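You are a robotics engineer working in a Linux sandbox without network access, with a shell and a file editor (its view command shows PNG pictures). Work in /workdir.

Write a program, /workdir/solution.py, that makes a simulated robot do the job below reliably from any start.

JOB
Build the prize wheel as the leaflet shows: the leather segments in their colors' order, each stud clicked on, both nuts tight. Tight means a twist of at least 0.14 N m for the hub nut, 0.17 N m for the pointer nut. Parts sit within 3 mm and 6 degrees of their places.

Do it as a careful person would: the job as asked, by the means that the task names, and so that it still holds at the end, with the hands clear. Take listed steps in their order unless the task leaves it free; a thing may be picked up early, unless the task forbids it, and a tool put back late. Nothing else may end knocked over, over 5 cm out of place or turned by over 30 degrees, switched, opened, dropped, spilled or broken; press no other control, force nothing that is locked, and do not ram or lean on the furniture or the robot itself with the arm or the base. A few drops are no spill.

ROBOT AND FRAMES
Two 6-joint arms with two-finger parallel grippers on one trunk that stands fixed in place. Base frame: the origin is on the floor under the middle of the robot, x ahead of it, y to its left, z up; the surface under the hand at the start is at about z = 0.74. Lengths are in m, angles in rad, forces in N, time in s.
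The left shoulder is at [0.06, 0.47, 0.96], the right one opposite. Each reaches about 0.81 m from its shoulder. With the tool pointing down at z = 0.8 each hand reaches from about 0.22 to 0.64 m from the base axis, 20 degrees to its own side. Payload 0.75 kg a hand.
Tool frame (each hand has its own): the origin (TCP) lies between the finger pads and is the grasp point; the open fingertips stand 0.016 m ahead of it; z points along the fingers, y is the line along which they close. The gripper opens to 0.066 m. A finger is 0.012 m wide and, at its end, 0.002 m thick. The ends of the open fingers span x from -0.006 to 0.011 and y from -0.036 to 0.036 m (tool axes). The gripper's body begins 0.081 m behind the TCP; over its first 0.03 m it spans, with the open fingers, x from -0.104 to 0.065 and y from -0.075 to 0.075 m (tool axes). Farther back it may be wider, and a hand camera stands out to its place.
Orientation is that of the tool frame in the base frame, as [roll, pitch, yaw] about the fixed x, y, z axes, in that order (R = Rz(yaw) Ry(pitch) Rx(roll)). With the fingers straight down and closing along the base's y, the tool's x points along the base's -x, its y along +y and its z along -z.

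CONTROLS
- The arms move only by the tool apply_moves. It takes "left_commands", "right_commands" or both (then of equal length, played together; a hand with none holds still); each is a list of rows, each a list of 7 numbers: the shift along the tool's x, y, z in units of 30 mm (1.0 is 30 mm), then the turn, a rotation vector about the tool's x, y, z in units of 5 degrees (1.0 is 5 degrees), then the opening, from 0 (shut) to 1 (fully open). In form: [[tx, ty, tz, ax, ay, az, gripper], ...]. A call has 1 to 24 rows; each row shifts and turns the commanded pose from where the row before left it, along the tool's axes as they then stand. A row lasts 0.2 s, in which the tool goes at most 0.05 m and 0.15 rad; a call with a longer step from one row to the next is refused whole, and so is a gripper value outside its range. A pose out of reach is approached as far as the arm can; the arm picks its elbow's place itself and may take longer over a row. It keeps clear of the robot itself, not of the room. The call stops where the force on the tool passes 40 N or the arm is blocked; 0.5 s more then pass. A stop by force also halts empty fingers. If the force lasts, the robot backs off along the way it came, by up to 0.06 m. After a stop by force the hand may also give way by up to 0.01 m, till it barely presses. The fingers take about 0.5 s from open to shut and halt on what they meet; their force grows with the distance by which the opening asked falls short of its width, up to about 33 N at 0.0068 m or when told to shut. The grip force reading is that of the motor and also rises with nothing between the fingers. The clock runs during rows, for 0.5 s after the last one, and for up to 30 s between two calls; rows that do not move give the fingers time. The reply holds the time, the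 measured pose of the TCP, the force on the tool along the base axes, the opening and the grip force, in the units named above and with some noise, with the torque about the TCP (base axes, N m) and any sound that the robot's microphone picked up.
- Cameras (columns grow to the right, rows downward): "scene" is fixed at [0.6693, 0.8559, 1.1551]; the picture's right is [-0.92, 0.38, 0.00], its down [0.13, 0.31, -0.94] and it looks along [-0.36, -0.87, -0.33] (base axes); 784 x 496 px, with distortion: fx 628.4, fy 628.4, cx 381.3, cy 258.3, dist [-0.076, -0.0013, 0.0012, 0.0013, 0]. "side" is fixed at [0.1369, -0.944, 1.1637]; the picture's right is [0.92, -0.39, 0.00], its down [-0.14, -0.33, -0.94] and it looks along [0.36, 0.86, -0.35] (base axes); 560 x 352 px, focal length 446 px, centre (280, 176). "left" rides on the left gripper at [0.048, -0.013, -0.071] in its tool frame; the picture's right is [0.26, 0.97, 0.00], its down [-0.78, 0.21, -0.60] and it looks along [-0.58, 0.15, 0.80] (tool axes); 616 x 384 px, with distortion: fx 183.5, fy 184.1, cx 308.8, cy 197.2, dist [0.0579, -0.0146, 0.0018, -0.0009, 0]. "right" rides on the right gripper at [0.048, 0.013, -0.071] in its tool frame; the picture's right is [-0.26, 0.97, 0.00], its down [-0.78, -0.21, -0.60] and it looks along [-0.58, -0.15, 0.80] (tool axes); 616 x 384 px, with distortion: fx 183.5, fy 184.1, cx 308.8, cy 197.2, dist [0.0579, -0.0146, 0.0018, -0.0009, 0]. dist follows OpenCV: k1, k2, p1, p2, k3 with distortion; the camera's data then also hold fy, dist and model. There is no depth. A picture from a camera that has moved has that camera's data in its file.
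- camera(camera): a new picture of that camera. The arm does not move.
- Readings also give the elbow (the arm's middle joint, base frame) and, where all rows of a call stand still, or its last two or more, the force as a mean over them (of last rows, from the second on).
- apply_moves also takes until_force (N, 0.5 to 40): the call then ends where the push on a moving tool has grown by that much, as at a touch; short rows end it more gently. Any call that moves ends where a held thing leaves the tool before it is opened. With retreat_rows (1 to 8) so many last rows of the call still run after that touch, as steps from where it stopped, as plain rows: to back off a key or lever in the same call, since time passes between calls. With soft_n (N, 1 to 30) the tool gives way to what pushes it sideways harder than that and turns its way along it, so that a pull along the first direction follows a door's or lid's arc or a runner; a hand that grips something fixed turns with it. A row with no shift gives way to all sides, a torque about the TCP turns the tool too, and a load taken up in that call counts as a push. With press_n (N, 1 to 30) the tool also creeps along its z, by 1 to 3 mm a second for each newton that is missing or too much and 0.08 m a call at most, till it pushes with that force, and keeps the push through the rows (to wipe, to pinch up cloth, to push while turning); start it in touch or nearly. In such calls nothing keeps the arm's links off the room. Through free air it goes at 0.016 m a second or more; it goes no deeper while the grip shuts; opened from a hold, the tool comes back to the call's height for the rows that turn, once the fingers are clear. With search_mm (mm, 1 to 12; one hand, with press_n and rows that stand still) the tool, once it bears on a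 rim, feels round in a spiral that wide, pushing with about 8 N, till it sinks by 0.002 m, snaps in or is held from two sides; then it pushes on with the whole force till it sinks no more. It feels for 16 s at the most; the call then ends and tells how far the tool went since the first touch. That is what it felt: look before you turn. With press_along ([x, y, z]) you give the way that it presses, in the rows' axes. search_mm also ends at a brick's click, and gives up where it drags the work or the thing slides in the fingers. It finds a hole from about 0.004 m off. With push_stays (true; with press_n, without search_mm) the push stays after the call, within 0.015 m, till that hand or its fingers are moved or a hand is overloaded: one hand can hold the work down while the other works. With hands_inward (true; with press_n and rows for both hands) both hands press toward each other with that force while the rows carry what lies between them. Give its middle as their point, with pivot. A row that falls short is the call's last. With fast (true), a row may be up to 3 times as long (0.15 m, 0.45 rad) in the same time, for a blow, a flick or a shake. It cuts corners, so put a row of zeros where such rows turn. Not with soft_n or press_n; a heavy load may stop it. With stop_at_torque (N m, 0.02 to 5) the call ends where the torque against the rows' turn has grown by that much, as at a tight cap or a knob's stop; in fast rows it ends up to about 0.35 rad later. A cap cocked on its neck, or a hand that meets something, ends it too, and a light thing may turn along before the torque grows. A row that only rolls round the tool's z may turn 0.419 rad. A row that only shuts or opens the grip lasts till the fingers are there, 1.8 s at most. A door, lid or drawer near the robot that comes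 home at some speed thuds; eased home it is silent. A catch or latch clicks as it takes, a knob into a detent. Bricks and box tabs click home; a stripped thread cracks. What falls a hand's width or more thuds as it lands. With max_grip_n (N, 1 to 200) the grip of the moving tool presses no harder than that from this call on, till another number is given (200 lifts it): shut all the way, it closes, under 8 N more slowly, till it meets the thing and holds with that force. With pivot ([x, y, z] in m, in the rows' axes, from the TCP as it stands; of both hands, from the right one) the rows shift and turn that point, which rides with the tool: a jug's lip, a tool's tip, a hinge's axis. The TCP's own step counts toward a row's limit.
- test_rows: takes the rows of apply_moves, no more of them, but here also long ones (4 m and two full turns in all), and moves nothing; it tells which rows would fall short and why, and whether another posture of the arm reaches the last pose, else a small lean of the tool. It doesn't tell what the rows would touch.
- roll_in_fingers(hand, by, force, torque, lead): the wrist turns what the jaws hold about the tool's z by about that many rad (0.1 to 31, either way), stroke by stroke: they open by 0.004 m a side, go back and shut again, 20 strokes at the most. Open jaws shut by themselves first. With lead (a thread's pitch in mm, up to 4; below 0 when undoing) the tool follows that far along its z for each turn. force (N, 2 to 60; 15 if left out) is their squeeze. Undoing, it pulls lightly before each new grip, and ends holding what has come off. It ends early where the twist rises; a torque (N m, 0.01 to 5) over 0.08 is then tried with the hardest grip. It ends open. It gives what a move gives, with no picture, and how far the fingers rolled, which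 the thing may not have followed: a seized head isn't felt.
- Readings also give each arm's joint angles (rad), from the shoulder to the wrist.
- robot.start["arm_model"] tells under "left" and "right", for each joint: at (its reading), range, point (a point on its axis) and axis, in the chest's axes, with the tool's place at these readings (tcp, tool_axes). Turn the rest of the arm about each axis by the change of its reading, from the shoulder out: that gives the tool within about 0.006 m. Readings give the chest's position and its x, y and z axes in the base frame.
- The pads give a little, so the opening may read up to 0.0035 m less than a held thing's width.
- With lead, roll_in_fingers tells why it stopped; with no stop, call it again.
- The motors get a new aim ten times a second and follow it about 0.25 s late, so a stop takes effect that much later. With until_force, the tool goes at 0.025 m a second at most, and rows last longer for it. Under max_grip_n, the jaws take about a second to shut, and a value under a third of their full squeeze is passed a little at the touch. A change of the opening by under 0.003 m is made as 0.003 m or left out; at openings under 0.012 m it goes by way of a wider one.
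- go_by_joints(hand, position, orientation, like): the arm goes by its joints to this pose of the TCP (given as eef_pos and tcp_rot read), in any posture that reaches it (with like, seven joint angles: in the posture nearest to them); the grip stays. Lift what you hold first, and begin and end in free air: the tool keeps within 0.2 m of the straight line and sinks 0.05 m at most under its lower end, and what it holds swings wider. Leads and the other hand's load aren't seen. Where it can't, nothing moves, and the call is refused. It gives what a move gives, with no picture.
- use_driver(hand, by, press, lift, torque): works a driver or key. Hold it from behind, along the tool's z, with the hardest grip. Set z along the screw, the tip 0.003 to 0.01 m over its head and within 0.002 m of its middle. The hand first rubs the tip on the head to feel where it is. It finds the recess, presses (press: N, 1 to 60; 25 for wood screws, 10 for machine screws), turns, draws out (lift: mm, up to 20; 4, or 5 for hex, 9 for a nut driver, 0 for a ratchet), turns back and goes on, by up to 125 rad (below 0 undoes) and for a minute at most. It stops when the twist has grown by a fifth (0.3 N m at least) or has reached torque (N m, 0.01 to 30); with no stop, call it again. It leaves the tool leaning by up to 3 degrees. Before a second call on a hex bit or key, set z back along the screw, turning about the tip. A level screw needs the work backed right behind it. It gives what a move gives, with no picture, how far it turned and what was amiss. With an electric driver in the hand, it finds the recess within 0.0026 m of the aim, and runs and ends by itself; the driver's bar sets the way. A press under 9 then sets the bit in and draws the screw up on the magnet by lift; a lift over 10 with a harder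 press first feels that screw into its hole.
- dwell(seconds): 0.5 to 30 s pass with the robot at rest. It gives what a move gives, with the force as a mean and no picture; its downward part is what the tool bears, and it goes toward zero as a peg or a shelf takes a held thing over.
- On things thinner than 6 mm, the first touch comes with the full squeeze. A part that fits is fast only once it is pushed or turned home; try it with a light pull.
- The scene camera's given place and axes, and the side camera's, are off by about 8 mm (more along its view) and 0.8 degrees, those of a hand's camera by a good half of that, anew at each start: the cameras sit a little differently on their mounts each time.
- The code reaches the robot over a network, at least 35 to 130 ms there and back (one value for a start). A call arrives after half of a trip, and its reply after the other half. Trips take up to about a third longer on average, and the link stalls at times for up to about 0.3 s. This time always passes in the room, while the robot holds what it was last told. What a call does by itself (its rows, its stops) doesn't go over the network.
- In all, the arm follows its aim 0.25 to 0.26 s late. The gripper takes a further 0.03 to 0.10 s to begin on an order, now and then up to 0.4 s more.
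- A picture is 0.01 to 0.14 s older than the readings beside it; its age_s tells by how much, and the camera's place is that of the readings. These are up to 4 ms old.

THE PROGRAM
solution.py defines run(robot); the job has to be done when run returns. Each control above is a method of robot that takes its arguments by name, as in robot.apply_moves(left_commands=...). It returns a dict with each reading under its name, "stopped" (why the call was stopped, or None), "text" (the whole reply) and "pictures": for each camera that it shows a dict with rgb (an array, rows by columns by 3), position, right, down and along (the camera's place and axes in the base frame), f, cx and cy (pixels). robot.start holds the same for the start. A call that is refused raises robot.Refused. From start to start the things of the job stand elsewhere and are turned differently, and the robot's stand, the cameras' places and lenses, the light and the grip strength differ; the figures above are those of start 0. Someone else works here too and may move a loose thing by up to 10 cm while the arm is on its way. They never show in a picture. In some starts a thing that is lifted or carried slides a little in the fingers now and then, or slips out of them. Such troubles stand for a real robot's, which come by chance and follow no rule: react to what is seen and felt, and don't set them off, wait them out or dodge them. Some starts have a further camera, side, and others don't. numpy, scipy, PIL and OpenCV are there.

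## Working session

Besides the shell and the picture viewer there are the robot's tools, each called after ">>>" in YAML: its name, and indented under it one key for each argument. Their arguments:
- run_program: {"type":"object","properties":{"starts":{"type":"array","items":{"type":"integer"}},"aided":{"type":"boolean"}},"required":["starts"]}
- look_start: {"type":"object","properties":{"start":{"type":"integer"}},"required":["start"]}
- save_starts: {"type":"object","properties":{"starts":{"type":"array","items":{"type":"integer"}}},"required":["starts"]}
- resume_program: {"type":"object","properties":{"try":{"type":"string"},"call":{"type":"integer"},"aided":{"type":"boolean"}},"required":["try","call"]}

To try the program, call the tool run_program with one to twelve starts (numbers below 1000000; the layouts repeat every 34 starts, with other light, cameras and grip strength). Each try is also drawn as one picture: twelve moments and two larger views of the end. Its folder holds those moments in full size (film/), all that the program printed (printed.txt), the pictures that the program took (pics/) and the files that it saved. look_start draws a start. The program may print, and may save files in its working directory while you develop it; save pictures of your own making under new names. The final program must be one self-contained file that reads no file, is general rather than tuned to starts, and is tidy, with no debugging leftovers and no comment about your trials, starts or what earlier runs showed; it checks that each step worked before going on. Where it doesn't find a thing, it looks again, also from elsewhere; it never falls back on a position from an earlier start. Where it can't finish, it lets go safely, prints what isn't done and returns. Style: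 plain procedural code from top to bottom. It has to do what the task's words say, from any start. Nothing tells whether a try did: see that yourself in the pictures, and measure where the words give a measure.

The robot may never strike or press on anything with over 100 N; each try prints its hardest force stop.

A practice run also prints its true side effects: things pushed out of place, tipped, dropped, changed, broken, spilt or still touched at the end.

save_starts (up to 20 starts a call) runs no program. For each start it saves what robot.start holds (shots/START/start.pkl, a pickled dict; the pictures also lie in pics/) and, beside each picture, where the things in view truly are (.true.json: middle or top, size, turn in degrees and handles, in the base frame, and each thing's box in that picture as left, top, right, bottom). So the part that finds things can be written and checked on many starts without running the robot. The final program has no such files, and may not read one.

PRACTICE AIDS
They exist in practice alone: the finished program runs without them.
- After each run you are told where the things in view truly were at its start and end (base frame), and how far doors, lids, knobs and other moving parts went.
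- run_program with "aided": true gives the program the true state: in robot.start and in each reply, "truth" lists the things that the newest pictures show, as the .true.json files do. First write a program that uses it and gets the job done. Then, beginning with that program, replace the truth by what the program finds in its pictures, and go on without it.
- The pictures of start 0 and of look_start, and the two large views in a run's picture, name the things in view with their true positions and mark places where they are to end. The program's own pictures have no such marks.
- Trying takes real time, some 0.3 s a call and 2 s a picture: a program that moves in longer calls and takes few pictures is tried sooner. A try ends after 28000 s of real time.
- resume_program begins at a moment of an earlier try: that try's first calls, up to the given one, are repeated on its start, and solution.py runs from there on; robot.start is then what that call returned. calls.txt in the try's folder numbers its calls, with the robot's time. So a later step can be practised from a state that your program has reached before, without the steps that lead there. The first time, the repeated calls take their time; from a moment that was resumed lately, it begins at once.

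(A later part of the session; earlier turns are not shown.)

```bash
cd /workdir && cat src/i_job.py
```

```text
# ---------------------------------------------------------------- the steps of the leaflet

# For each kind of part: what it sits on, its seat there, and how high over the seat it meets the pin's tip and
# can last be held up by missing the pin (mm).
SEATS = {'bush': ('plinth', (0, 0, 19.6), 66, 60), 'disc': ('plinth', (0, 0, 35.8), 50, 44),
         'segment': ('disc', (66.3, 0, 7.8), 22.2, 22.2), 'stud': ('disc', (66.3, 0, 21.8), 8.2, 8.2),
         'cover': ('plinth', (0, 0, 60), 25.5, 9.7), 'hub nut': ('plinth', (0, 0, 78.4), 7.1, 7.1),
         'post': ('plinth', (125.4, 0, 19.6), 76.4, 67.7), 'arrow': ('plinth', (125.4, 0, 79.6), 16.4, 7.7),
         'pointer nut': ('plinth', (125.4, 0, 89.6), 6.4, 6.4)}
NUT_TWISTS = {'hub nut': 0.14, 'pointer nut': 0.17}
PITCH, WRIST_END = 1 * MM, 2.6


def open_seats(name):
    """The poses on its base that a part may take."""
    kind = PARTS[name][0]
    seat = pose(np.array(SEATS[kind][1]) * MM)
    ring = [turned(np.eye(4), -k * 60 * DEG) @ seat for k in range(6)]
    if kind == 'segment' and name != SEGMENTS[0]:
        first = world.things[SEGMENTS[0]].local
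        return [ring[(round(-heading(first[:3, 3]) / (60 * DEG)) + SEGMENTS.index(name)) % 6]]
    if kind in ('segment', 'stud'):
        return [seat for seat in ring if all(norm((seat - other.local)[:2, 3]) > 0.02 for other in mounted(kind))]
    return [turned(seat, np.pi if kind == 'arrow' else 0)]


def seat_options(name):
    """Where a part's seats are, or can be brought by turning the wheel."""
    base = world.things[SEATS[PARTS[name][0]][0]]
    options = [option(place(base) @ seat) for seat in open_seats(name)]
    for turn in np.arange(-180, 180, 15) * DEG if base.kind == 'disc' else ():
        options += [option(turned(place(base), turn) @ seat, 0.8 + 0.4 * abs(turn), turn) for seat in open_seats(name)
                    if 0 < abs(turn) < (61 if len(open_seats(name)) > 3 else 181) * DEG]
    return options


def fetch(name):
    """Gets a part into a hand with a grip that suits a seat: it is righted, slid or handed on as needed."""
    kind, handed_on, turns = PARTS[name][0], False, 0
    for _ in range(10):
        thing = locate(name)
        if lean(place(thing)) > 30 * DEG:
            plan = plan_righting(thing)
            if plan is None:
                thing.sure = False
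                raise Trouble(f'the {name} cannot be set upright')
            log('RIGHT', name, plan.hand.name, plan.cost, lean(plan.target) / DEG)
            take(thing, plan)
            put_down(plan.hand, plan.target)
            thing.sure = False
            continue
        options = seat_options(name)
        plan = plan_move(thing, options, 0 if kind in NUT_TWISTS else 60 if kind == 'disc' else 45)
        if plan and turns and plan.turn:
            plan = plan_move(thing, [choice for choice in options if not choice.turn]) or plan
        log('PLAN', name, plan and (plan.hand.name, plan.tilt, round(plan.turn / DEG), round(plan.cost, 2)))
        if plan is None or plan.cost > 4 and not handed_on and kind != 'disc':
            receiver = nearest_hand(place(world.things['plinth'])[:3, 3] if SEATS[kind][0] == 'disc'
                                    else options[0].frame[:3, 3])
            if span(receiver, middle(thing)) > EASY_SPAN + 0.01:
                relay = plan_move(thing, free_places(thing, receiver, nearest_hand(middle(thing))))
                if relay and (plan is None or span(receiver, options[0].frame[:3, 3]) < 0.6):
                    log('RELAY', name, relay.hand.name, relay.tilt, relay.cost, relay.target[:3, 3])
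                    take(thing, relay)
                    put_down(relay.hand, relay.target)
                    handed_on = True
                    continue
        if plan is None:
            slide(thing)
        elif plan.turn:
            turn_wheel(wheel_turn() + plan.turn, 7 * DEG)
            turns += 1
        else:
            take(thing, plan)
            return plan
    raise Trouble(f'the {name} cannot be picked up')


def stir(hand, tool, radius, push, twist=0.0):
    """Rubs the held part round a level spiral while bearing down."""
    point, path = carry(tool, PAD), []
    for step, size in enumerate(np.r_[np.linspace(0.4, 1, 12), 0]):
        shift = size * radius * spin(step * 60 * DEG * Z)[:, 0]
        path.append(joints_at(hand, pose(point + shift, spin(size * twist * np.sin(step) * Z)) @ pose(-point) @ tool))
    follow(hand, path, force=-push * Z)


def wind(hand, axis, end, step=0.12, **options):
    """Turns the tool about an upright axis until its wrist stands at an angle, counted clockwise."""
    start, angle = place(hand), end - hand.side * hand.joints[5]
    turns = np.linspace(0, angle, int(abs(angle) / step) + 2)[1:]
    return follow(hand, [joints_at(hand, pose(axis, spin(-turn * Z)) @ pose(-axis) @ start) for turn in turns],
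                  **options)


def withstands_pull(hand):
    """Whether the held nut stays down under a light pull, once the play is taken up."""
    for _ in range(2):
        low = place(hand)
        follow(hand, [hand.joints] * 2, force=3 * Z)
        log('pull', (place(hand) - low)[2, 3] * 1e3, force(hand))
        if (place(hand) - low)[2, 3] < 1.2 * MM:
            return True
    return False


def catch_thread(hand, axis):
    """Gives the held nut its first turn. Tells whether that has put it on the thread."""
    wind(hand, axis, WRIST_END, force=-3 * Z)
    low = place(hand)
    if withstands_pull(hand):
        return True
    glide(hand, raised(low, 0.012))
    wind(hand, axis, -WRIST_END)
    return False


def next_aim(misses):
    """The likeliest place of a pin, given the places at which its part was held up."""
    spots = np.dstack(np.meshgrid(*[np.arange(-14, 15) * 0.25 * MM] * 2)).reshape(-1, 2)
    odds = np.exp(-0.5 * np.square(norm(spots) / (1.3 * MM)))
    for miss in misses:
        odds *= 1 - 0.75 * np.exp(-0.5 * np.square(norm(spots - miss) / (0.7 * MM)))
    return spots[odds.argmax()]


def thread_on(hand, target):
    """Lowers the held part over its pin. Gives its seat on the base."""
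    thing, clicks = hand.held, world.clicks
    base, (tip, entry) = world.things[SEATS[thing.kind][0]], np.array(SEATS[thing.kind][2:]) * MM
    seat = min(open_seats(thing.name), key=lambda seat: norm((place(base) @ seat - target)[:3, 3]))
    twist = 4 * DEG if thing.kind in ('post', 'arrow') else 0.0
    if thing.kind in NUT_TWISTS:
        target = turned(target, WRIST_END + hand.side * joints_at(hand, target @ inverse(thing.local))[5])

    def home():
        frame = same_turn(place(base) @ seat, target)
        if thing.shape.symmetry in (1, 4):
            turn = heading((inverse(place(base) @ seat) @ frame)[:3, 0])
            frame = turned(frame, -wrap(turn, 2 * np.pi / thing.shape.symmetry))
        return frame

    def goal(height, aside=(0, 0)):
        return pose([*aside, height]) @ home() @ inverse(thing.local)

    def offset():
        return (place(thing) - home())[:3, 3]

    def inspect(doubt):
        unsettle(thing, doubt / 4)
        unsettle(base, doubt)
        look(hand, thing, *wheel())
        check_hold(hand)

    def aim(aside):
        for tolerance, doubt in ((2 * MM, 0.7), (0.5 * MM, 0.3), (0.5 * MM, 0)):
            if not reachable(hand, goal(0), 0.15) or lean(place(thing) @ inverse(home())) > 25 * DEG:
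                raise Trouble(f'the {thing.name} has slid in the fingers')
            before = offset()
            poise(hand, goal(tip + 4.5 * MM, aside), goal(entry - 4.5 * MM, aside), tolerance)
            if doubt > 0.5 or doubt and norm(offset() - before) > 2.5 * MM:
                inspect(doubt)
            if norm(offset()[:2] - aside) < 0.5 * MM and lean(place(thing) @ inverse(home())) < 2 * DEG:
                return

    def enters():
        misses.append(offset()[:2])
        creep(hand, (entry - 4.5 * MM - offset()[2]) * Z)
        log('touch', off())
        if thing.kind in NUT_TWISTS:
            return catch_thread(hand, place(thing)[:3, 3])
        for radius in (1.5 * MM, 3 * MM) if base.kind == 'plinth' else ():
            if offset()[2] > entry - 2.5 * MM:
                stir(hand, goal(entry - 2 * MM, misses[-1]), radius, 3, twist)
                log('stir', off(), force(hand))
        if offset()[2] < entry - 1.7 * MM:
            creep(hand, min(0, entry - 9 * MM - offset()[2]) * Z)
            log('bear', off())
        return offset()[2] < entry - min(6.5 * MM, 0.55 * entry)

    def goes_home():
        for push in (2, 4, 7):
            glide(hand, goal(0), 0.008, force=-push * Z)
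            log('lower', off(), force(hand))
            if offset()[2] > 2 * MM:
                stir(hand, goal(max(0, offset()[2] - 0.005)), 1.5 * MM, push, twist / 2)
                log('stir', off(), force(hand))
            if offset()[2] < 2 * MM:
                break
        inspect(1.5)
        log('check', off())
        return world.clicks > clicks or norm(offset()) < 5 * MM and lean(place(thing) @ inverse(home())) < 9 * DEG

    off = lambda: np.r_[(place(thing) - home())[:3, 3] * 1e3, spin_vector((place(thing) @ inverse(home()))[:3, :3]) / DEG].round(1)
    travel(hand, over(hand, goal(tip), 0.03))
    inspect(1.5)
    misses = []
    while len(misses) < 12:
        aim(next_aim(misses))
        log('ready', off())
        if enters() and (thing.kind in NUT_TWISTS or goes_home()):
            return seat
        glide(hand, raised(place(hand), tip + 6 * MM - offset()[2]), 0.006, learn=0)
    raise Trouble(f'the {thing.name} does not find its pin')


def twist_reading(hand):
    """The torque against a clockwise turn, with the wrist's friction in it."""
    return hand.reply[hand.name + '_wrist_torque'][2]


def on_nut(nut, yaw):
    return pads_at(carry(place(nut), np.array(GRIPS[nut.kind][0]) * MM), tool_axes(yaw), 0)


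def regrip(hand, nut, wrist, squeeze):
    """Lets go of a nut on its thread, winds the wrist to an angle and grips anew. Gives the wrist's friction."""
    relax(hand)
    set_grip(hand, approach_opening(nut))
    wind(hand, place(nut)[:3, 3], wrist)
    friction = -twist_reading(hand)
    unsettle(world.things['plinth'], 0.7)
    look(hand, *wheel(), nut)
    goal = on_nut(nut, heading(-place(hand)[:3, 0]))
    poise(hand, goal, raised(goal, -5 * MM), 0.6 * MM)
    set_grip(hand, 0, squeeze)
    log('regrip', (nut.local[:3, 3] * 1e3).round(1), mmdeg(gap(goal, place(hand))), hand.opening, hand.reply[hand.name + '_grasp_force'], friction)
    if not grips(hand, nut):
        raise Trouble(f'the fingers missed the {nut.name}')
    return friction


def tighten(hand, nut, friction):
    """Turns a seated nut on in small steps, but not so far that it rolls out of the pads. Gives the twist it took."""
    twists, wanted, start = [0.0], NUT_TWISTS[nut.name], hand.side * hand.joints[5]
    for step in range(1, 21):
        wind(hand, place(nut)[:3, 3], start + 0.03 * step, learn=0)
        twists.append(twist_reading(hand) - friction)
        smooth = np.convolve(twists, [0.5, 0.5], 'valid')
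        loaded = np.maximum.accumulate(smooth) > 0.7 * wanted
        if smooth[-1] > 1.7 * wanted or loaded.sum() > 8 or step > 7 and smooth[-4:].max() < 0.5 * wanted:
            break
    log('tighten', np.round(twists, 2), hand.side * hand.joints[5] - start, hand.opening)
    return smooth.max()


def screw_down(hand, nut):
    """Runs a nut down its thread stroke by stroke with a light grip, and tightens it with the hardest."""
    seat, wanted, frictions, twists = open_seats(nut.name)[0], NUT_TWISTS[nut.name], [], []
    for _ in range(16):
        if twists:
            wrist = hand.side * hand.joints[5]
        else:
            frictions.append(regrip(hand, nut, -WRIST_END, 13))
            stopped = wind(hand, place(nut)[:3, 3], WRIST_END, learn=0, stop_at_torque=0.06)
            turns, wrist = (hand.side * hand.joints[5] + WRIST_END) / (2 * np.pi), -0.8
            nut.local = raised(nut.local, -min(turns * PITCH, (nut.local - seat)[2, 3]))
            loosen(nut, [0, 0, 0.4 * MM, 0, 0, 0])
            log('stroke', stopped, '%.2f' % turns, nut.local[2, 3], twist_reading(hand), force(hand), hand.opening)
            if not stopped and (nut.local - seat)[2, 3] > 0.2 * MM:
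                continue
        regrip(hand, nut, min(wrist, 1.5), 200)
        twist = tighten(hand, nut, np.median(frictions))
        if twists or twist > 0.7 * wanted:
            twists.append(twist)
        if twist > 1.7 * wanted or len(twists) > 2 and max(twists) > 1.2 * wanted:
            nut.fast = True
            return
        if len(twists) > 4:
            twists = []
    raise Trouble(f'the {nut.name} does not get tight')


def click_on(stud):
    """Presses a stud home with the fingertips, ever harder till it is heard to click."""
    for _ in range(3):
        plan = plan_press(stud)
        if plan is None or not plan.turn:
            break
        turn_wheel(wheel_turn() + plan.turn, 10 * DEG)
    if plan is None or plan.turn:
        raise Trouble(f'the {stud.name} is out of reach')
    log('PRESS', stud.name, plan.hand.name, plan.turn / DEG, plan.cost)
    hand, before, clicks = plan.hand, place(stud), world.clicks
    hand.grip = PRESS_OPENING / FULL_OPENING
    travel(hand, over(hand, plan.frame, 0.03))
    unsettle(world.things['disc'], 1)
    look(hand, *wheel(), stud)
    tool = pose((place(stud) - before)[:3, 3]) @ plan.frame
    poise(hand, raised(tool, 5 * MM), tool, 0.7 * MM)
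    for push in (3, 12, 17, 22, 27):
        follow(hand, [joints_at(hand, tool)] * 2, force=-push * Z)
        log('push', push, mmdeg(gap(tool, place(hand))), force(hand))
        amiss = abs((tool - place(hand))[2, 3]) > 4.5 * MM
        if amiss or world.clicks > clicks:
            break
    follow(hand, [hand.joints], force=-2 * Z)
    glide(hand, over(hand, place(hand), 0.03))
    stud.fast = world.clicks > clicks
    if not stud.fast and amiss:
        check_seated(stud)
    if not stud.fast:
        raise Trouble(f'the {stud.name} was not heard to click')


def shows_on_seat(hand, thing):
    """Tells whether a picture shows a part where it was put."""
    seat = thing.local
    forget(thing, [1 * MM, 1 * MM, 2 * MM, 0.02, 0.02, 0.05])
    unsettle(world.things['disc'], 3 * world.things['disc'].mounted)
    look(hand, *wheel(), thing)
    log('LEFT', thing.name, mmdeg(gap(same_turn(seat, thing.local), thing.local)), truth_near(thing))
    thing.local = same_turn(seat, thing.local)
    forget(thing, [0.3 * MM, 0.3 * MM, 0.3 * MM, 0.003, 0.003, 0.02])
    return thing.seen


def check_seated(thing):
    """Looks from several sides whether a part is on its seat, and takes it for loose if it is not."""
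    hand = nearest_hand(middle(thing))
    hand.grip = 1.0
    for twist in (-70, 0, 70):
        travel(hand, vantage(hand, middle(thing), 0.04 + thing.shape.radius, twist * DEG))
        if shows_on_seat(hand, thing):
            return
    lose(thing)
    raise Trouble(f'the {thing.name} is not on its seat')


def leave_on(hand, seat):
    """Notes that the held part is now on a seat, or a nut on its thread above one."""
    thing = hand.held
    hang(thing, world.things[SEATS[thing.kind][0]])
    thing.local = raised(same_turn(seat, thing.local), (thing.local - seat)[2, 3] * (thing.kind in NUT_TWISTS))
    forget(thing, [0.3 * MM, 0.3 * MM, 1 * MM, 0.003, 0.003, 0.02])
    hand.held, thing.mounted = None, True


def put_on(name):
    """Fetches a part and brings it onto its seat, or a nut onto its thread."""
    plan = fetch(name)
    mark(name + '_held')
    hand, thing, clicks = plan.hand, plan.hand.held, world.clicks
    leave_on(hand, thread_on(hand, plan.target))
    thing.fast = world.clicks > clicks
    return hand, thing


def mount(name):
    if name not in world.things or not world.things[name].mounted:
        hand, thing = put_on(name)
        open_and_back_off(hand, thing)
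        if not shows_on_seat(hand, thing):
            check_seated(thing)


def fasten_stud(name):
    mount(name)
    if not world.things[name].fast:
        click_on(world.things[name])


def fasten_nut(name):
    nut = world.things.get(name)
    if nut and nut.mounted:
        check_seated(nut)
        hand = nearest_hand(middle(nut))
        hand.grip = approach_opening(nut) / FULL_OPENING
        travel(hand, on_nut(nut, outward(hand, middle(nut))))
    else:
        hand, nut = put_on(name)
    mark(name + '_on')
    screw_down(hand, nut)
    open_and_back_off(hand, nut)


def red_to_pointer():
    turn_wheel(-heading(world.things['red'].local[:3, 3]), 1.8 * DEG)


def near_both_arms(spindle, _):
    return sum((span(hand, spindle) - limit).clip(0) / 0.02 for hand, limit in zip(world.hands.values(), (0.66, 0.62)))


def under_right_arm(spindle, pin):
    right = world.hands['right']
    handover = np.array([0.35, 0, MAT])
    return ((span(right, spindle) - EASY_SPAN + 0.01).clip(0) + (span(right, pin) - EASY_SPAN + 0.005).clip(0)
            + (0.15 - norm(spindle - handover)).clip(0) / 2 + (0.08 - norm(pin - handover)).clip(0) / 2) / 0.01
```

```bash
cd /workdir && cat src/j_run.py src/f_motion.py
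```

```text
# ---------------------------------------------------------------- the whole job

def seat_under(thing):
    """The seat over whose pin a held part hangs, or None."""
    base = place(world.things[SEATS[thing.kind][0]])
    return next((seat for seat in open_seats(thing.name) if norm((base @ seat - place(thing))[:2, 3]) < 5 * MM), None)


def lay_aside(hand):
    """Puts the held part down on the mat as it hangs, if there is a place for it."""
    thing = hand.held
    glide(hand, over(hand, place(hand), 0.07), 0.01)
    tools = [option(turned(end.frame, k * 30 * DEG) @ inverse(thing.local), end.cost)
             for end in free_places(thing, hand, hand) for k in range(12)]
    end = cheapest(hand, tools, release_opening(thing), thing, np.inf)
    if end:
        put_down(hand, end.frame @ thing.local)


def free_hands():
    """Lays down what a hand still holds after a mishap, and opens the fingers."""
    for hand in world.hands.values():
        thing = hand.held
        if thing:
            relax(hand)
            seat = seat_under(thing)
            if grips(hand, thing) and not (seat is not None and thing.kind in NUT_TWISTS and withstands_pull(hand)):
                lay_aside(hand)
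            elif seat is not None:
                leave_on(hand, seat)
                open_and_back_off(hand, thing)
                check_seated(thing)
        if hand.held:
            hand.held = None
            lose(thing)
        if hand.grip == 0:
            relax(hand)
            set_grip(hand, hand.opening + 0.01)


def persist(step, *arguments):
    """Carries out a step, and takes it up anew after a mishap."""
    mishap = None
    for _ in range(7):
        try:
            if mishap:
                free_hands()
            if not all(thing.sure for thing in wheel()):
                locate_wheel()
            return step(*arguments)
        except Trouble as trouble:
            log('TROUBLE', trouble)
            mishap = trouble
    raise mishap


def take_stock():
    """Surveys the table. A part that shows nowhere yet is looked for again when its turn comes."""
    try:
        study(survey())
    except Trouble:
        study(survey(-80))
    log('missing', [n for n in PARTS if n not in world.things], [h.mat_tone for h in world.hands.values()])
    persist(locate, 'plinth')
    persist(locate, 'disc')
    for name in PARTS:
        if name not in world.things:
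            with contextlib.suppress(Trouble):
                locate(name)


def inspect_wheel():
    """Looks at the finished wheel from several sides. Gives the names of the parts that no picture bears out."""
    parts, hand = [world.things[name] for name in PARTS if name != 'bush'], nearest_hand(middle(world.things['disc']))
    unseen, hand.grip = {part.name for part in parts}, 1.0
    for point, twist in itertools.product((0.06, -0.04), (0, -100, 100)):
        if unseen:
            travel(hand, vantage(hand, carry(place(world.things['plinth']), [point, 0, 0.07]), 0.07, twist * DEG))
            unsettle(world.things['disc'], 2)
            check_colours(look(hand, *wheel(), *parts))
            unseen -= {part.name for part in parts if part.seen}
    return sorted(unseen)


def build():
    take_stock()
    mark('survey')
    plinth, disc = world.things['plinth'], world.things['disc']
    if span(world.hands['left'], place(plinth)[:3, 3]) > 0.7:
        persist(drag_plinth, plinth, near_both_arms)
    for name in ('bush', 'disc', *SEGMENTS, *STUDS):
        persist(mount, name)
        mark(name)
    persist(drag_plinth, disc, under_right_arm)
    mark('dragged')
    for name in STUDS:
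        persist(fasten_stud, name)
    mark('clicked')
    persist(mount, 'cover')
    persist(red_to_pointer)
    mark('aligned')
    persist(fasten_nut, 'hub nut')
    mark('hub nut')
    persist(mount, 'post')
    persist(mount, 'arrow')
    mark('arrow')
    persist(fasten_nut, 'pointer nut')
    mark('pointer nut')
    unseen = persist(inspect_wheel)
    persist(red_to_pointer)
    print('The wheel is built.' if not unseen else 'The wheel is built, but these were not seen: ' + ', '.join(unseen))


def undone():
    """What is left to do, as far as the program knows."""
    for name, (kind, _) in PARTS.items():
        thing = world.things.get(name)
        if kind != 'plinth' and not (thing and thing.mounted):
            yield f'{name} not mounted'
        elif (kind == 'stud' or kind in NUT_TWISTS) and not thing.fast:
            yield f'{name} not fast'


def clear_hands():
    free_hands()
    for hand in world.hands.values():
        park(hand)


def run(robot):
    begin_estimate(robot.start)
    begin_motion(robot)
    try:
        build()
    except (Trouble, robot.Refused) as trouble:
        print(f'Stopped: {trouble}. Not done: {", ".join([*undone(), "red turned to the pointer"])}.')
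    for _ in range(3):
        try:
            return clear_hands()
        except (Trouble, robot.Refused) as trouble:
            print(f'While clearing the hands: {trouble}.')


# ---------------------------------------------------------------- moving an arm

FULL_OPENING = 0.066
TRAVEL_HEIGHT = 0.878
JOINT_STIFFNESS = np.array([43, 265, 227, 10.4, 37, 10.4])
PAD = np.array([3.5, 0, 11]) * MM
SURVEY = ((0.29, 0.1, 0.96, 15), (0.37, 0.06, 0.97, 15), (0.46, 0.14, 0.96, 15), (0.52, 0.27, 0.95, 150),
          (0.56, 0.4, 0.95, 15), (0.45, 0.44, 0.96, 15), (0.31, 0.42, 0.96, 15))


def begin_motion(robot):
    world.robot, world.clicks = robot, 0
    for hand in world.hands.values():
        hand.slack, hand.grip, hand.reply = np.zeros(6), 1.0, robot.start
        hand.command = hand.joints - droop(hand, hand.joints)[0]


def joints_at(hand, tool):
    """The joint readings at which the tool truly has a pose."""
    return joints_for(hand.side, inverse(place(hand.parent)) @ tool, LINKS + hand.errors[6:]) - hand.errors[:6]


def tool_at(hand, joints):
    return place(hand.parent) @ chain(hand.side, joints + hand.errors[:6], LINKS + hand.errors[6:])[0]


def reachable(hand, tool, stretch=0.0):
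    joints = joints_at(hand, tool)
    return (joints > JOINT_RANGE[0] - stretch * (np.arange(6) == 2)).all() and (joints < JOINT_RANGE[1]).all()


def levers(hand, joints, point):
    """How fast each joint moves a point of the tool."""
    frame, motions = chain(hand.side, joints)
    return motions[:3, :6] + np.cross(motions[3:, :6].T, carry(frame, point)).T


def droop(hand, joints):
    """How far the joints sag under the arm's weight, and how far their friction lets them trail."""
    speeds = levers(hand, joints, -0.1 * Z)
    sag = -speeds[2] * [0, 0.04, 0.033, 0, 0, 0]
    return sag, np.array([0.0022 / norm(speeds[:, 0]), -0.026 * speeds[2, 1], 0.008, 0.003, 0.003, 0.0045])


def free_joints(hand):
    """Where the joints come to rest under their present aim if nothing touches the arm."""
    sag, play = droop(hand, hand.joints)
    return hand.command + sag - play * hand.slack


def anchor(hand, share=1.0):
    """Infers from the readings of a free arm where its motors aim."""
    hand.command = hand.command + share * (hand.joints - free_joints(hand))


def recall(hand):
    """Puts the arm of the estimate where the last readings have it."""
    hand.opening = hand.reply[hand.name + '_grip_width']
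    set_joints(hand, joints_for(hand.side, inverse(hand.shoulder) @ tool_reading(hand.reply, hand.name)))


def take_reply(hand, reply):
    hand.reply = reply
    recall(hand)
    world.clicks += any(line.startswith('heard') and 'snap' in line for line in reply['text'].splitlines())
    if 'commanded pose is now the measured one' in reply['text']:
        hand.command, hand.slack = hand.joints, np.zeros(6)


def drive(hand, path, **options):
    """Sends the motors' aim through a list of joint angles. Tells whether a torque that was asked for ended it."""
    rows = []
    for joints in path:
        start, frame = hand.command, chain(hand.side, hand.command)[0]
        whole = gap(frame, chain(hand.side, joints)[0])
        count = int(max(norm(whole[:3]) / 0.04, norm(whole[3:]) / 0.13, abs(joints - start).max() / 0.16)) + 1
        for share in np.arange(1, count + 1) / count:
            before, frame = frame, chain(hand.side, start + share * (joints - start))[0]
            rows.append([*(gap(before, frame) / np.repeat([0.03, 5 * DEG], 3)).tolist(), float(hand.grip)])
        hand.command, hand.slack = joints, np.clip(hand.slack + (joints - start) / droop(hand, joints)[1], -1, 1)
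    for first in range(0, len(rows), 24):
        take_reply(hand, world.robot.apply_moves(**{hand.name + '_commands': rows[first:first + 24]}, **options))
        if hand.reply['stopped']:
            anchor(hand, 'commanded pose is now the measured one' not in hand.reply['text'])
            if 'stop_at_torque' in options and 'limit' not in hand.reply['stopped']:
                return True
            raise Trouble(f'the {hand.name} arm was {hand.reply["stopped"]}')
        if 'out of reach' in hand.reply['text']:
            anchor(hand)
            raise Trouble(f'the {hand.name} arm cannot go where it should')
    return False


def follow(hand, path, force=None, learn=0.5, **options):
    """Moves the joints along a path in spite of sag and friction, bearing on what it touches with a force.

    learn is how far the end of the path may be trusted to lie in free air.
    """
    aims, before, slack = [], free_joints(hand), hand.slack
    for joints in path:
        sag, play = droop(hand, joints)
        if force is not None:
            joints = joints + force @ levers(hand, joints, PAD) / JOINT_STIFFNESS
        slack = np.where(abs(joints - before) > 5e-4, np.sign(joints - before), slack)
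        aims.append(joints - sag + play * slack)
        before = joints
    stopped = drive(hand, aims, **options)
    anchor(hand, learn if force is None else 0.0)
    return stopped


def line(hand, start, goal, spacing=0.02):
    """Joint angles along a straight move of the tool."""
    step = gap(start, goal)
    count = int(max(norm(step[:3]) / spacing, norm(step[3:]) / 0.1)) + 1
    return [joints_at(hand, nudge(start, step * share)) for share in np.arange(1, count + 1) / count]


def glide(hand, goal, spacing=0.02, **options):
    follow(hand, line(hand, place(hand), goal, spacing), **options)


def inch(hand, goal, count=1):
    """Moves the joints on by just as much as takes the tool to a near goal."""
    step = joints_at(hand, goal) - hand.joints
    follow(hand, free_joints(hand) + np.outer(np.arange(1, count + 1) / count, step), learn=0)


def swing(hand, point, shift):
    """Moves a point of the tool by a small level shift with the wrist alone, which has little friction."""
    wrist = carry(place(hand), -LINKS[2] * Z)
    lever = carry(place(hand), point) - wrist
    shift = np.r_[shift, -shift @ lever[:2] / lever[2]]
    inch(hand, pose(wrist, spin(np.cross(lever, shift) / (lever @ lever))) @ pose(-wrist) @ place(hand))


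def poise(hand, goal, onward, tolerance):
    """Brings a free tool to a goal, each joint coming from the side that suits going on to another pose."""
    joints, point = joints_at(hand, goal), hand.held.local[:3, 3] if hand.held else PAD
    ways = np.where(joints_at(hand, onward) - joints < -1e-3, -1, 1)
    run_up = ways * droop(hand, joints)[1] * [1, 0.5, 1, 1, 1, 1]
    for attempt in range(7):
        miss = carry(place(hand), point) - carry(goal, point)
        if (hand.slack == ways)[1:3].all() and norm(miss) < 3 * MM and norm(gap(goal, place(hand))[3:]) < 1.3 * DEG:
            if norm(miss[:2]) < tolerance:
                return
            swing(hand, point, -miss[:2])
            log('swing', ((carry(place(hand), point) - carry(goal, point)) * 1e3).round(1))
        else:
            path = line(hand, place(hand), goal)[:-1]
            follow(hand, path + [joints - share * run_up for share in (1, 1, 0.99, 0.6, 0.3, 0.1, 0)], learn=0)
            log('poise', ((carry(place(hand), point) - carry(goal, point)) * 1e3).round(1))
            if attempt and (place(hand) - goal)[2, 3] > 8 * MM:
                raise Trouble(f'something is in the way of the {hand.name} hand')
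            anchor(hand, 0.7)


def creep(hand, shift):
    """Moves a poised tool on by a short shift, slowly and with no joint turning back."""
    inch(hand, pose(shift) @ place(hand), int(norm(shift) / 0.004) + 1)


def relax(hand):
    """Takes all push out of the arm, which friction then holds where it is."""
    drive(hand, [hand.joints - droop(hand, hand.joints)[0]])
    hand.slack = np.zeros(6)


def set_grip(hand, opening, squeeze=200):
    """Opens or shuts the fingers on the spot."""
    hand.grip = min(opening / FULL_OPENING, 1.0)
    rows = [[0] * 6 + [float(hand.grip)]]
    take_reply(hand, world.robot.apply_moves(**{hand.name + '_commands': rows}, max_grip_n=squeeze))


def lowest(hand, tool):
    """How far down the gripper and its load reach."""
    points = [carry(tool, GRIPPER_CORNERS)]
    if hand.held:
        points.append(carry(tool @ hand.held.local, hand.held.shape.points))
    return np.vstack(points)[:, 2].min()


def aloft(hand, tool):
    """The pose raised over all parts, and drawn toward the shoulder if it is too far out there."""
    tool = raised(tool, max(0.0, TRAVEL_HEIGHT - lowest(hand, tool)))
    inward = (hand.shoulder - tool)[:3, 3] * [1, 1, 0]
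    while joints_at(hand, tool)[2] < JOINT_RANGE[0, 2] - 0.15 and norm(tool[:2, 3] - hand.shoulder[:2, 3]) > 0.3:
        tool = pose(0.005 * inward) @ tool
    return tool


def sweep(hand, goal):
    """Takes the tool up, over everything and down to a goal."""
    start, end = aloft(hand, place(hand)), aloft(hand, goal)
    path = line(hand, place(hand), start, 0.035)
    twists = joints_at(hand, start)[5], joints_at(hand, end)[5]
    wrists = [carry(frame, -LINKS[2] * Z) for frame in (start, end)]
    count = int(max(norm(wrists[1] - wrists[0]) / 0.07, abs(twists[1] - twists[0]) / 0.25, 2)) + 1
    for share in np.arange(1, count + 1) / count:
        axis = (1 - share) * start[:3, 2] + share * end[:3, 2]
        axes = tool_axes(0, np.arctan2(norm(axis[:2]), -axis[2]), heading(axis))
        joints = joints_at(hand, pose((1 - share) * wrists[0] + share * wrists[1] + LINKS[2] * axes[:, 2], axes))
        joints[5] = (1 - share) * twists[0] + share * twists[1]
        path.append(joints_at(hand, aloft(hand, tool_at(hand, joints))))
    follow(hand, path + path[-1:] + line(hand, end, goal, 0.03), learn=1.0)


def park(hand):
    rest = pose([0.28, -0.5 * hand.side, 0.98], tool_axes(0))
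    if norm((place(hand) - rest)[:3, 3]) > 0.05:
        sweep(hand, rest)


def travel(hand, goal):
    """Takes the tool to a goal, with the other arm out of the way."""
    for other in world.hands.values():
        if other is not hand:
            park(other)
    sweep(hand, goal)


def snap(hand):
    view = make_view(hand, world.robot.camera(camera=hand.name)['pictures'][hand.name])
    enter(view)
    return view


def outward(hand, point):
    return heading(np.asarray(point) - hand.shoulder[:3, 3])


def span(hand, points):
    """The level distance of points from a hand's shoulder."""
    return norm(np.asarray(points)[..., :2] - hand.shoulder[:2, 3])


def nearest_hand(point):
    return min(world.hands.values(), key=lambda hand: span(hand, point))


def survey(twist=0):
    """Pictures of the whole work area from both hands, with the cameras turned by some degrees."""
    views = []
    for hand in world.hands.values():
        hand.grip = 1.0
        for x, y, z, yaw in SURVEY:
            point = np.array([x, -hand.side * y - 0.05, z])
            goals = (pose(point, tool_axes((yaw + twist) * DEG * hand.side, tilt * DEG, outward(hand, point)))
                     for tilt in range(0, 45, 4))
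            goal = next((goal for goal in goals if reachable(hand, goal)), None)
            if goal is not None:
                travel(hand, goal)
                views.append(snap(hand))
    return views
```

```bash
cd /workdir && cat src/a_geometry.py src/b_arms.py
```

```text
"""Builds the prize wheel with two arms, guided by the two hand cameras.

A Kalman filter holds the places of all parts together with the errors of both arms. Every picture
refines it by fitting the parts' edges. Lengths are in metres, except that shapes are written in mm.
"""
import contextlib
import itertools

import cv2
import numpy as np
from scipy.spatial import ConvexHull
from scipy.spatial.transform import Rotation

MM = 0.001
DEG = np.pi / 180
X, Y, Z = np.eye(3)


class Record:
    """Named values."""

    def __init__(self, **values):
        self.__dict__.update(values)


class Trouble(Exception):
    """A step did not work out."""


# ---------------------------------------------------------------- poses (4 x 4 matrices)

def pose(position=(0, 0, 0), rotation=np.eye(3)):
    result = np.eye(4)
    result[:3, :3], result[:3, 3] = rotation, position
    return result


def spin(vector):
    return cv2.Rodrigues(np.asarray(vector, float))[0]


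def spin_vector(rotation):
    return Rotation.from_matrix(rotation).as_rotvec()


def inverse(frame):
    return pose(-frame[:3, 3] @ frame[:3, :3], frame[:3, :3].T)


def carry(frame, points):
    return np.asarray(points) @ frame[:3, :3].T + frame[:3, 3]


def nudge(frame, step):
    """The frame shifted and turned by six numbers in its own axes."""
    return frame @ pose(step[:3], spin(step[3:]))


def gap(start, end):
    """The six numbers that nudge one frame onto another."""
    between = inverse(start) @ end
    return np.r_[between[:3, 3], spin_vector(between[:3, :3])]


def adjoint(frame):
    """Maps a small nudge of a frame to the same motion in the axes the frame is given in."""
    result = np.kron(np.eye(2), frame[:3, :3])
    result[:3, 3:] = np.cross(frame[:3, 3], frame[:3, :3].T).T
    return result


def raised(frame, height):
    return pose(height * Z) @ frame


def turned(frame, angle):
    return frame @ pose(rotation=spin(angle * Z))


def backed(frame, distance):
    return frame @ pose(-distance * Z)


def heading(vector):
    return np.arctan2(vector[1], vector[0])


def wrap(angle, period=2 * np.pi):
    return (angle + period / 2) % period - period / 2


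def lean(frame):
    """The angle between a frame's z and the vertical."""
    return np.arccos(np.clip(frame[2, 2], -1, 1))


def norm(vector):
    return np.linalg.norm(vector, axis=-1)


# ---------------------------------------------------------------- shapes (mm)

def circle(radius, corners=24, x=0.0):
    angles = np.arange(corners) * 2 * np.pi / corners
    return np.c_[x + radius * np.cos(angles), radius * np.sin(angles)]


def mirrored(half):
    return np.array(list(half) + [(x, -y) for x, y in reversed(half)], float)


def square(half, x=0.0):
    return mirrored([(x + half, half), (x - half, half)])


def rounded(outline, radius):
    points = []
    for before, corner, after in zip(np.roll(outline, 1, 0), outline, np.roll(outline, -1, 0)):
        first = heading(corner - before)
        bend = wrap(heading(after - corner) - first)
        centre = corner + spin(first * Z)[:2, :2] @ [-radius * np.tan(bend / 2), radius]
        points += [centre + radius * np.array([np.sin(a), -np.cos(a)]) for a in first + np.linspace(0, bend, 6)]
    return np.array(points)


def level(outline, height):
    return np.c_[outline, np.full(len(outline), height)]


def prism(outline, bottom, top):
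    return np.vstack([level(outline, bottom), level(outline, top)])


def lathed(profile, corners=24):
    return np.vstack([level(circle(radius, corners), height) for radius, height in profile])


def solid(pieces, holes=(), width=0.0, symmetry=0):
    """A shape made of convex pieces, with the rims of its holes as further edges.

    width is the width at which it is gripped, symmetry the number of like turns (0 if round).
    """
    hulls, ends, normals, sharp = [], [], [], []
    for points in pieces:
        points = np.asarray(points, float) * MM
        hull = ConvexHull(points)
        middle = (points.min(0) + points.max(0)) / 2
        hulls.append(Record(points=points[hull.vertices], planes=np.unique(hull.equations.round(7), axis=0),
                            middle=middle, radius=norm(points - middle).max()))
        for face, neighbours in enumerate(hull.neighbors):
            for corner, other in enumerate(neighbours):
                pair = hull.equations[[face, other], :3]
                if other > face and pair[0] @ pair[1] < 0.99999:
                    first, last = points[np.delete(hull.simplices[face], corner)]
                    stops = np.linspace(first, last, int(norm(last - first) / 0.08) + 2)
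                    for edge in zip(stops, stops[1:]):
                        ends.append(edge)
                        normals.append(pair)
                        sharp.append(pair[0] @ pair[1] < 0.6)
    for rim in holes:
        for edge in zip(rim * MM, np.roll(rim, 1, 0) * MM):
            ends.append(edge)
            normals.append([Z if rim[0, 2] > 0 else -Z] * 2)
            sharp.append(True)
    points = np.vstack([hull.points for hull in hulls])
    middle = (points.min(0) + points.max(0)) / 2
    return Record(hulls=hulls, ends=np.array(ends), normals=np.array(normals), sharp=np.array(sharp), points=points,
                  middle=middle, radius=norm(points - middle).max(), height=points[:, 2].max(),
                  width=width * MM, symmetry=symmetry, holes=[rim * MM for rim in holes])


def bored(outline, height, hole, width, symmetry):
    return solid([prism(outline, 0, height)], [level(hole, height), level(hole, 0)], width, symmetry)


TABLE, MAT = 0.740, 0.752
MAT_SIZE = np.array([0.33, 0.84])
PIN_CIRCLE, POINTER_PIN = 66.3 * MM, 125.4 * MM
SEGMENT_ARC = [(91 * np.cos(a) - 66.3, 91 * np.sin(a)) for a in np.linspace(2, 28.1, 7) * DEG]
SHAPES = {
    'mat': solid([prism(mirrored([(165, 420), (-165, 420)]), 0, 12)], symmetry=2),
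    'leaflet': solid([[(x, y, z) for x, z in ((-4, 0), (144, 260), (170, 0)) for y in (-215, 215)]], symmetry=1),
    'plinth': solid([prism(rounded(mirrored([(150, 25), (59.6, 95), (-95, 95)]), 19.7), 0, 19.4),
                     prism(circle(4.8, 12), 19.4, 79.2), prism(circle(2.6, 8), 79.2, 85.5),
                     prism(square(3.65, 125.4), 19.4, 87.3), prism(circle(2.6, 8, 125.4), 87.3, 96)], [], 9.6, 1),
    'bush': bored(circle(19, 36), 16, circle(5.2), 38, 0),
    'disc': solid([prism(circle(93, 72), 0, 7.5), prism(circle(12.7), 7.5, 34)]
                  + [prism(circle(2.85, 10, 66.3), 7.5, 30) @ spin(k * 60 * DEG * Z) for k in range(6)]
                  + [prism(mirrored([(89.2, 1), (42.6, 1)]), 7.5, 11.8) @ spin((k * 60 + 30) * DEG * Z)
                     for k in range(6)], [level(circle(5.3), 34)], 26, 6),
    'segment': bored(mirrored(SEGMENT_ARC + [(-31.3, 16.8)]), 14, circle(3.1, 16), 56, 1),
    'stud': solid([lathed([(7.55, 0), (7.55, 10), (7.2, 11.6), (6.1, 13), (4.4, 14.1), (2.3, 14.9), (0.5, 15.1)], 20)],
                  [level(circle(3.1, 12), 0)], 15),
    'cover': solid([lathed([(26.2, 0), (26.2, 17), (7, 18)], 36)], [level(circle(6), 18), level(circle(6), 0)], 52),
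    'hub nut': solid([lathed([(8, 0), (8, 7)], 16), lathed([(15, 7), (15, 18), (11, 22), (4, 24)])], width=30),
    'post': bored(square(10.9), 60, square(4), 22, 4),
    'arrow': bored(mirrored([(58.7, 0.3), (29.7, 12), (-11.3, 11.55)]), 10, square(4), 23.5, 1),
    'pointer nut': solid([lathed([(7, 0), (7, 7)], 16), lathed([(12.5, 7), (12.5, 13), (11.1, 15.3)], 32)],
                         [level(circle(3.4), 15.3)], 24.5),
}


# One finger in the tool's axes, with y counted outward from its pad.
BLADE = np.array([(-1.2, 0.1, 16), (8.9, 0.1, 16), (-1.2, 2.1, 16), (8.9, 2.1, 16),
                  (-27.1, 7.2, -57), (12, 7.2, -57), (-27.1, 11.8, -57), (25, 28.7, -57)])
KNUCKLE = np.array([(x + 17.5, y, z - 49.7) for x, z in circle(10.5, 10) for y in (7, 27)])
FINGER_ROOT = np.array([(x, y, z) for x, z in ((-28, -57), (24, -57), (-32, -81), (36, -81)) for y in (7, 28)])
CUBE = np.array(list(itertools.product((-1, 1), repeat=3)))
FINGER = solid([(piece[:, None] + 0.9 * CUBE).reshape(-1, 3) for piece in (BLADE, KNUCKLE, FINGER_ROOT)])
BODY = np.array([(x, y, z) for x in (-104, 65) for y in (-75, 75) for z in (-81, -130)])
GRIPPER_CORNERS = np.vstack([BODY, [(x, y, 16) for x in (-2, 9) for y in (-36, 36)]]) * MM


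# ---------------------------------------------------------------- the arms' kinematics

SIDES = {'left': -1, 'right': 1}
LINKS = np.array([np.hypot(0.0595, 0.3), 0.3, 0.1997])
KINK = np.arctan2(0.0595, 0.3)
JOINT_RANGE = np.array([[-1.5, -1.7, 0.75, -1.4, 0.25, -2.85], [1.9, 1.15, 2.9, 1.4, 2.05, 2.85]])


def chain(side, joints, links=LINKS):
    """The tool's pose from the shoulder, and the motions that its joints and link lengths cause."""
    frame, motions, stretches = np.eye(4), [], []
    for axis, angle, link in ((side * Z, joints[0], None), (Y, joints[1] + KINK, 0), (Y, joints[2] - KINK, 1),
                              (side * Z, joints[3], None), (Y, joints[4], None), (side * Z, joints[5], 2)):
        motions.append(adjoint(frame)[:, 3:] @ axis)
        frame = frame @ pose(rotation=spin(axis * angle))
        if link is not None:
            stretches.append(np.r_[frame[:3, 2], 0, 0, 0])
            frame = frame @ pose(links[link] * Z)
    return frame, np.array(motions + stretches).T


def joints_for(side, tool, links=LINKS):
    """The joint angles that put the tool at a pose from the shoulder, with the elbow up."""
    wrist = tool[:3, 3] - links[2] * tool[:3, 2]
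    bend = np.arccos(np.clip((wrist @ wrist - links[:2] @ links[:2]) / (2 * links[0] * links[1]), -1, 1))
    upper = np.arctan2(norm(wrist[:2]), wrist[2]) - heading(links[:2] @ [[1, 0], [np.cos(bend), np.sin(bend)]])
    rest = (spin(heading(wrist) * Z) @ spin((upper + bend) * Y)).T @ tool[:3, :3]
    return np.array([side * heading(wrist), upper - KINK, bend + KINK, side * heading(rest[:2, 2]),
                     np.arccos(np.clip(rest[2, 2], -1, 1)), side * np.arctan2(rest[2, 1], -rest[2, 0])])


def tool_axes(yaw, tilt=0.0, toward=None):
    """The tool pointing down with its camera looking along yaw, its tip then swung toward a heading."""
    toward = yaw if toward is None else toward
    return spin(tilt * np.array([np.sin(toward), -np.cos(toward), 0])) @ spin(yaw * Z) @ np.diag([-1.0, 1, -1])


# ---------------------------------------------------------------- the estimate of arms and things

WOBBLE = np.r_[[0.4 * MM] * 3, [0.0025] * 3]
world = Record()


def tool_reading(reply, name):
    return pose(reply[name + '_eef_pos'], Rotation.from_euler('xyz', reply[name + '_tcp_rot']).as_matrix())


def camera_reading(picture):
    axes = Rotation.from_matrix(np.c_[picture['right'], picture['down'], picture['along']])
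    return pose(picture['position'], axes.as_matrix())


def begin_estimate(start):
    world.nodes, world.things, world.hands = [], {}, {}
    world.covariance = np.zeros((0, 0))
    for name, side in SIDES.items():
        shoulder = pose([0.06, -0.47 * side, 0.96])
        base = add_node(None, shoulder, np.r_[4 * MM, 3 * MM, 3 * MM, 0.005, 0.005, 0.003])
        hand = add_node(base, np.eye(4), np.r_[[0.012] * 3, [0.04] * 3, [3 * MM] * 3])
        hand.name, hand.side, hand.shoulder, hand.errors, hand.held = name, side, shoulder, np.zeros(9), None
        hand.wobble = add_node(hand, np.eye(4), WOBBLE)
        hand.mount = inverse(tool_reading(start, name)) @ camera_reading(start['pictures'][name])
        hand.camera = add_node(hand.wobble, hand.mount, np.r_[[4 * MM] * 3, [0.008] * 3])
        hand.opening = start[name + '_grip_width']
        set_joints(hand, joints_for(side, inverse(shoulder) @ tool_reading(start, name)))
        world.hands[name] = hand


def add_node(parent, local, doubt):
    """A frame that rides on its parent, with its own errors in the filter."""
    size = len(world.covariance)
    node = Record(parent=parent, local=local, slot=slice(size, size + len(doubt)), errors=None)
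    world.covariance = np.pad(world.covariance, (0, len(doubt)))
    world.nodes.append(node)
    forget(node, doubt)
    return node


def forget(node, doubt):
    world.covariance[node.slot] = world.covariance[:, node.slot] = 0
    loosen(node, doubt)


def loosen(node, doubt, frame=None):
    """Allows for a node having moved by so much, in its own axes or in those of a frame."""
    axes = np.eye(len(doubt)) if frame is None else adjoint(inverse(place(node)) @ frame)
    world.covariance[node.slot, node.slot] += axes @ np.diag(np.square(doubt)) @ axes.T


def place(node):
    return np.eye(4) if node is None else place(node.parent) @ node.local


def middle(thing):
    return carry(place(thing), thing.shape.middle)


def sway(node):
    """How the filter's errors move a node, in base axes."""
    if node is None:
        return np.zeros((6, len(world.covariance)))
    result = sway(node.parent)
    if node.errors is None:
        result[:, node.slot] = adjoint(place(node))
    else:
        result[:, node.slot] = adjoint(place(node.parent)) @ node.motions
    return result


def relative_sway(node, other):
    """How the filter's errors nudge a node as seen from another."""
    return adjoint(inverse(place(node))) @ (sway(node) - sway(other))


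def pose_arm(hand):
    hand.local, hand.motions = chain(hand.side, hand.joints + hand.errors[:6], LINKS + hand.errors[6:])


def set_joints(hand, joints):
    hand.joints = joints
    hand.wobble.local = np.eye(4)
    forget(hand.wobble, WOBBLE)
    pose_arm(hand)


def correct(rows, misses):
    """The filter's update from measurements that are scaled to a noise of one."""
    spread = world.covariance @ rows.T
    gain = np.linalg.solve(rows @ spread + np.eye(len(rows)), spread.T).T
    world.covariance -= gain @ spread.T
    world.covariance = (world.covariance + world.covariance.T) / 2
    change = gain @ misses
    for node in world.nodes:
        if node.errors is None:
            node.local = nudge(node.local, change[node.slot])
        else:
            node.errors += change[node.slot]
            pose_arm(node)


def hang(node, parent):
    """From now on the node rides on another parent."""
    change = np.eye(len(world.covariance))
    change[node.slot] = relative_sway(node, parent)
    world.covariance = change @ world.covariance @ change.T
    node.local, node.parent = inverse(place(parent)) @ place(node), parent


def put_thing(name, kind, frame, covariance):
    """Enters a thing into the estimate, or starts anew with it."""
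    thing = world.things.setdefault(name, world.things.get(name) or add_node(None, frame, np.zeros(6)))
    thing.name, thing.kind, thing.shape, thing.parent, thing.local = name, kind, SHAPES[kind], None, frame
    thing.score, thing.seen, thing.sure, thing.mounted, thing.fast = 0.0, None, False, False, False
    forget(thing, np.zeros(6))
    world.covariance[thing.slot, thing.slot] = covariance
    return thing
```

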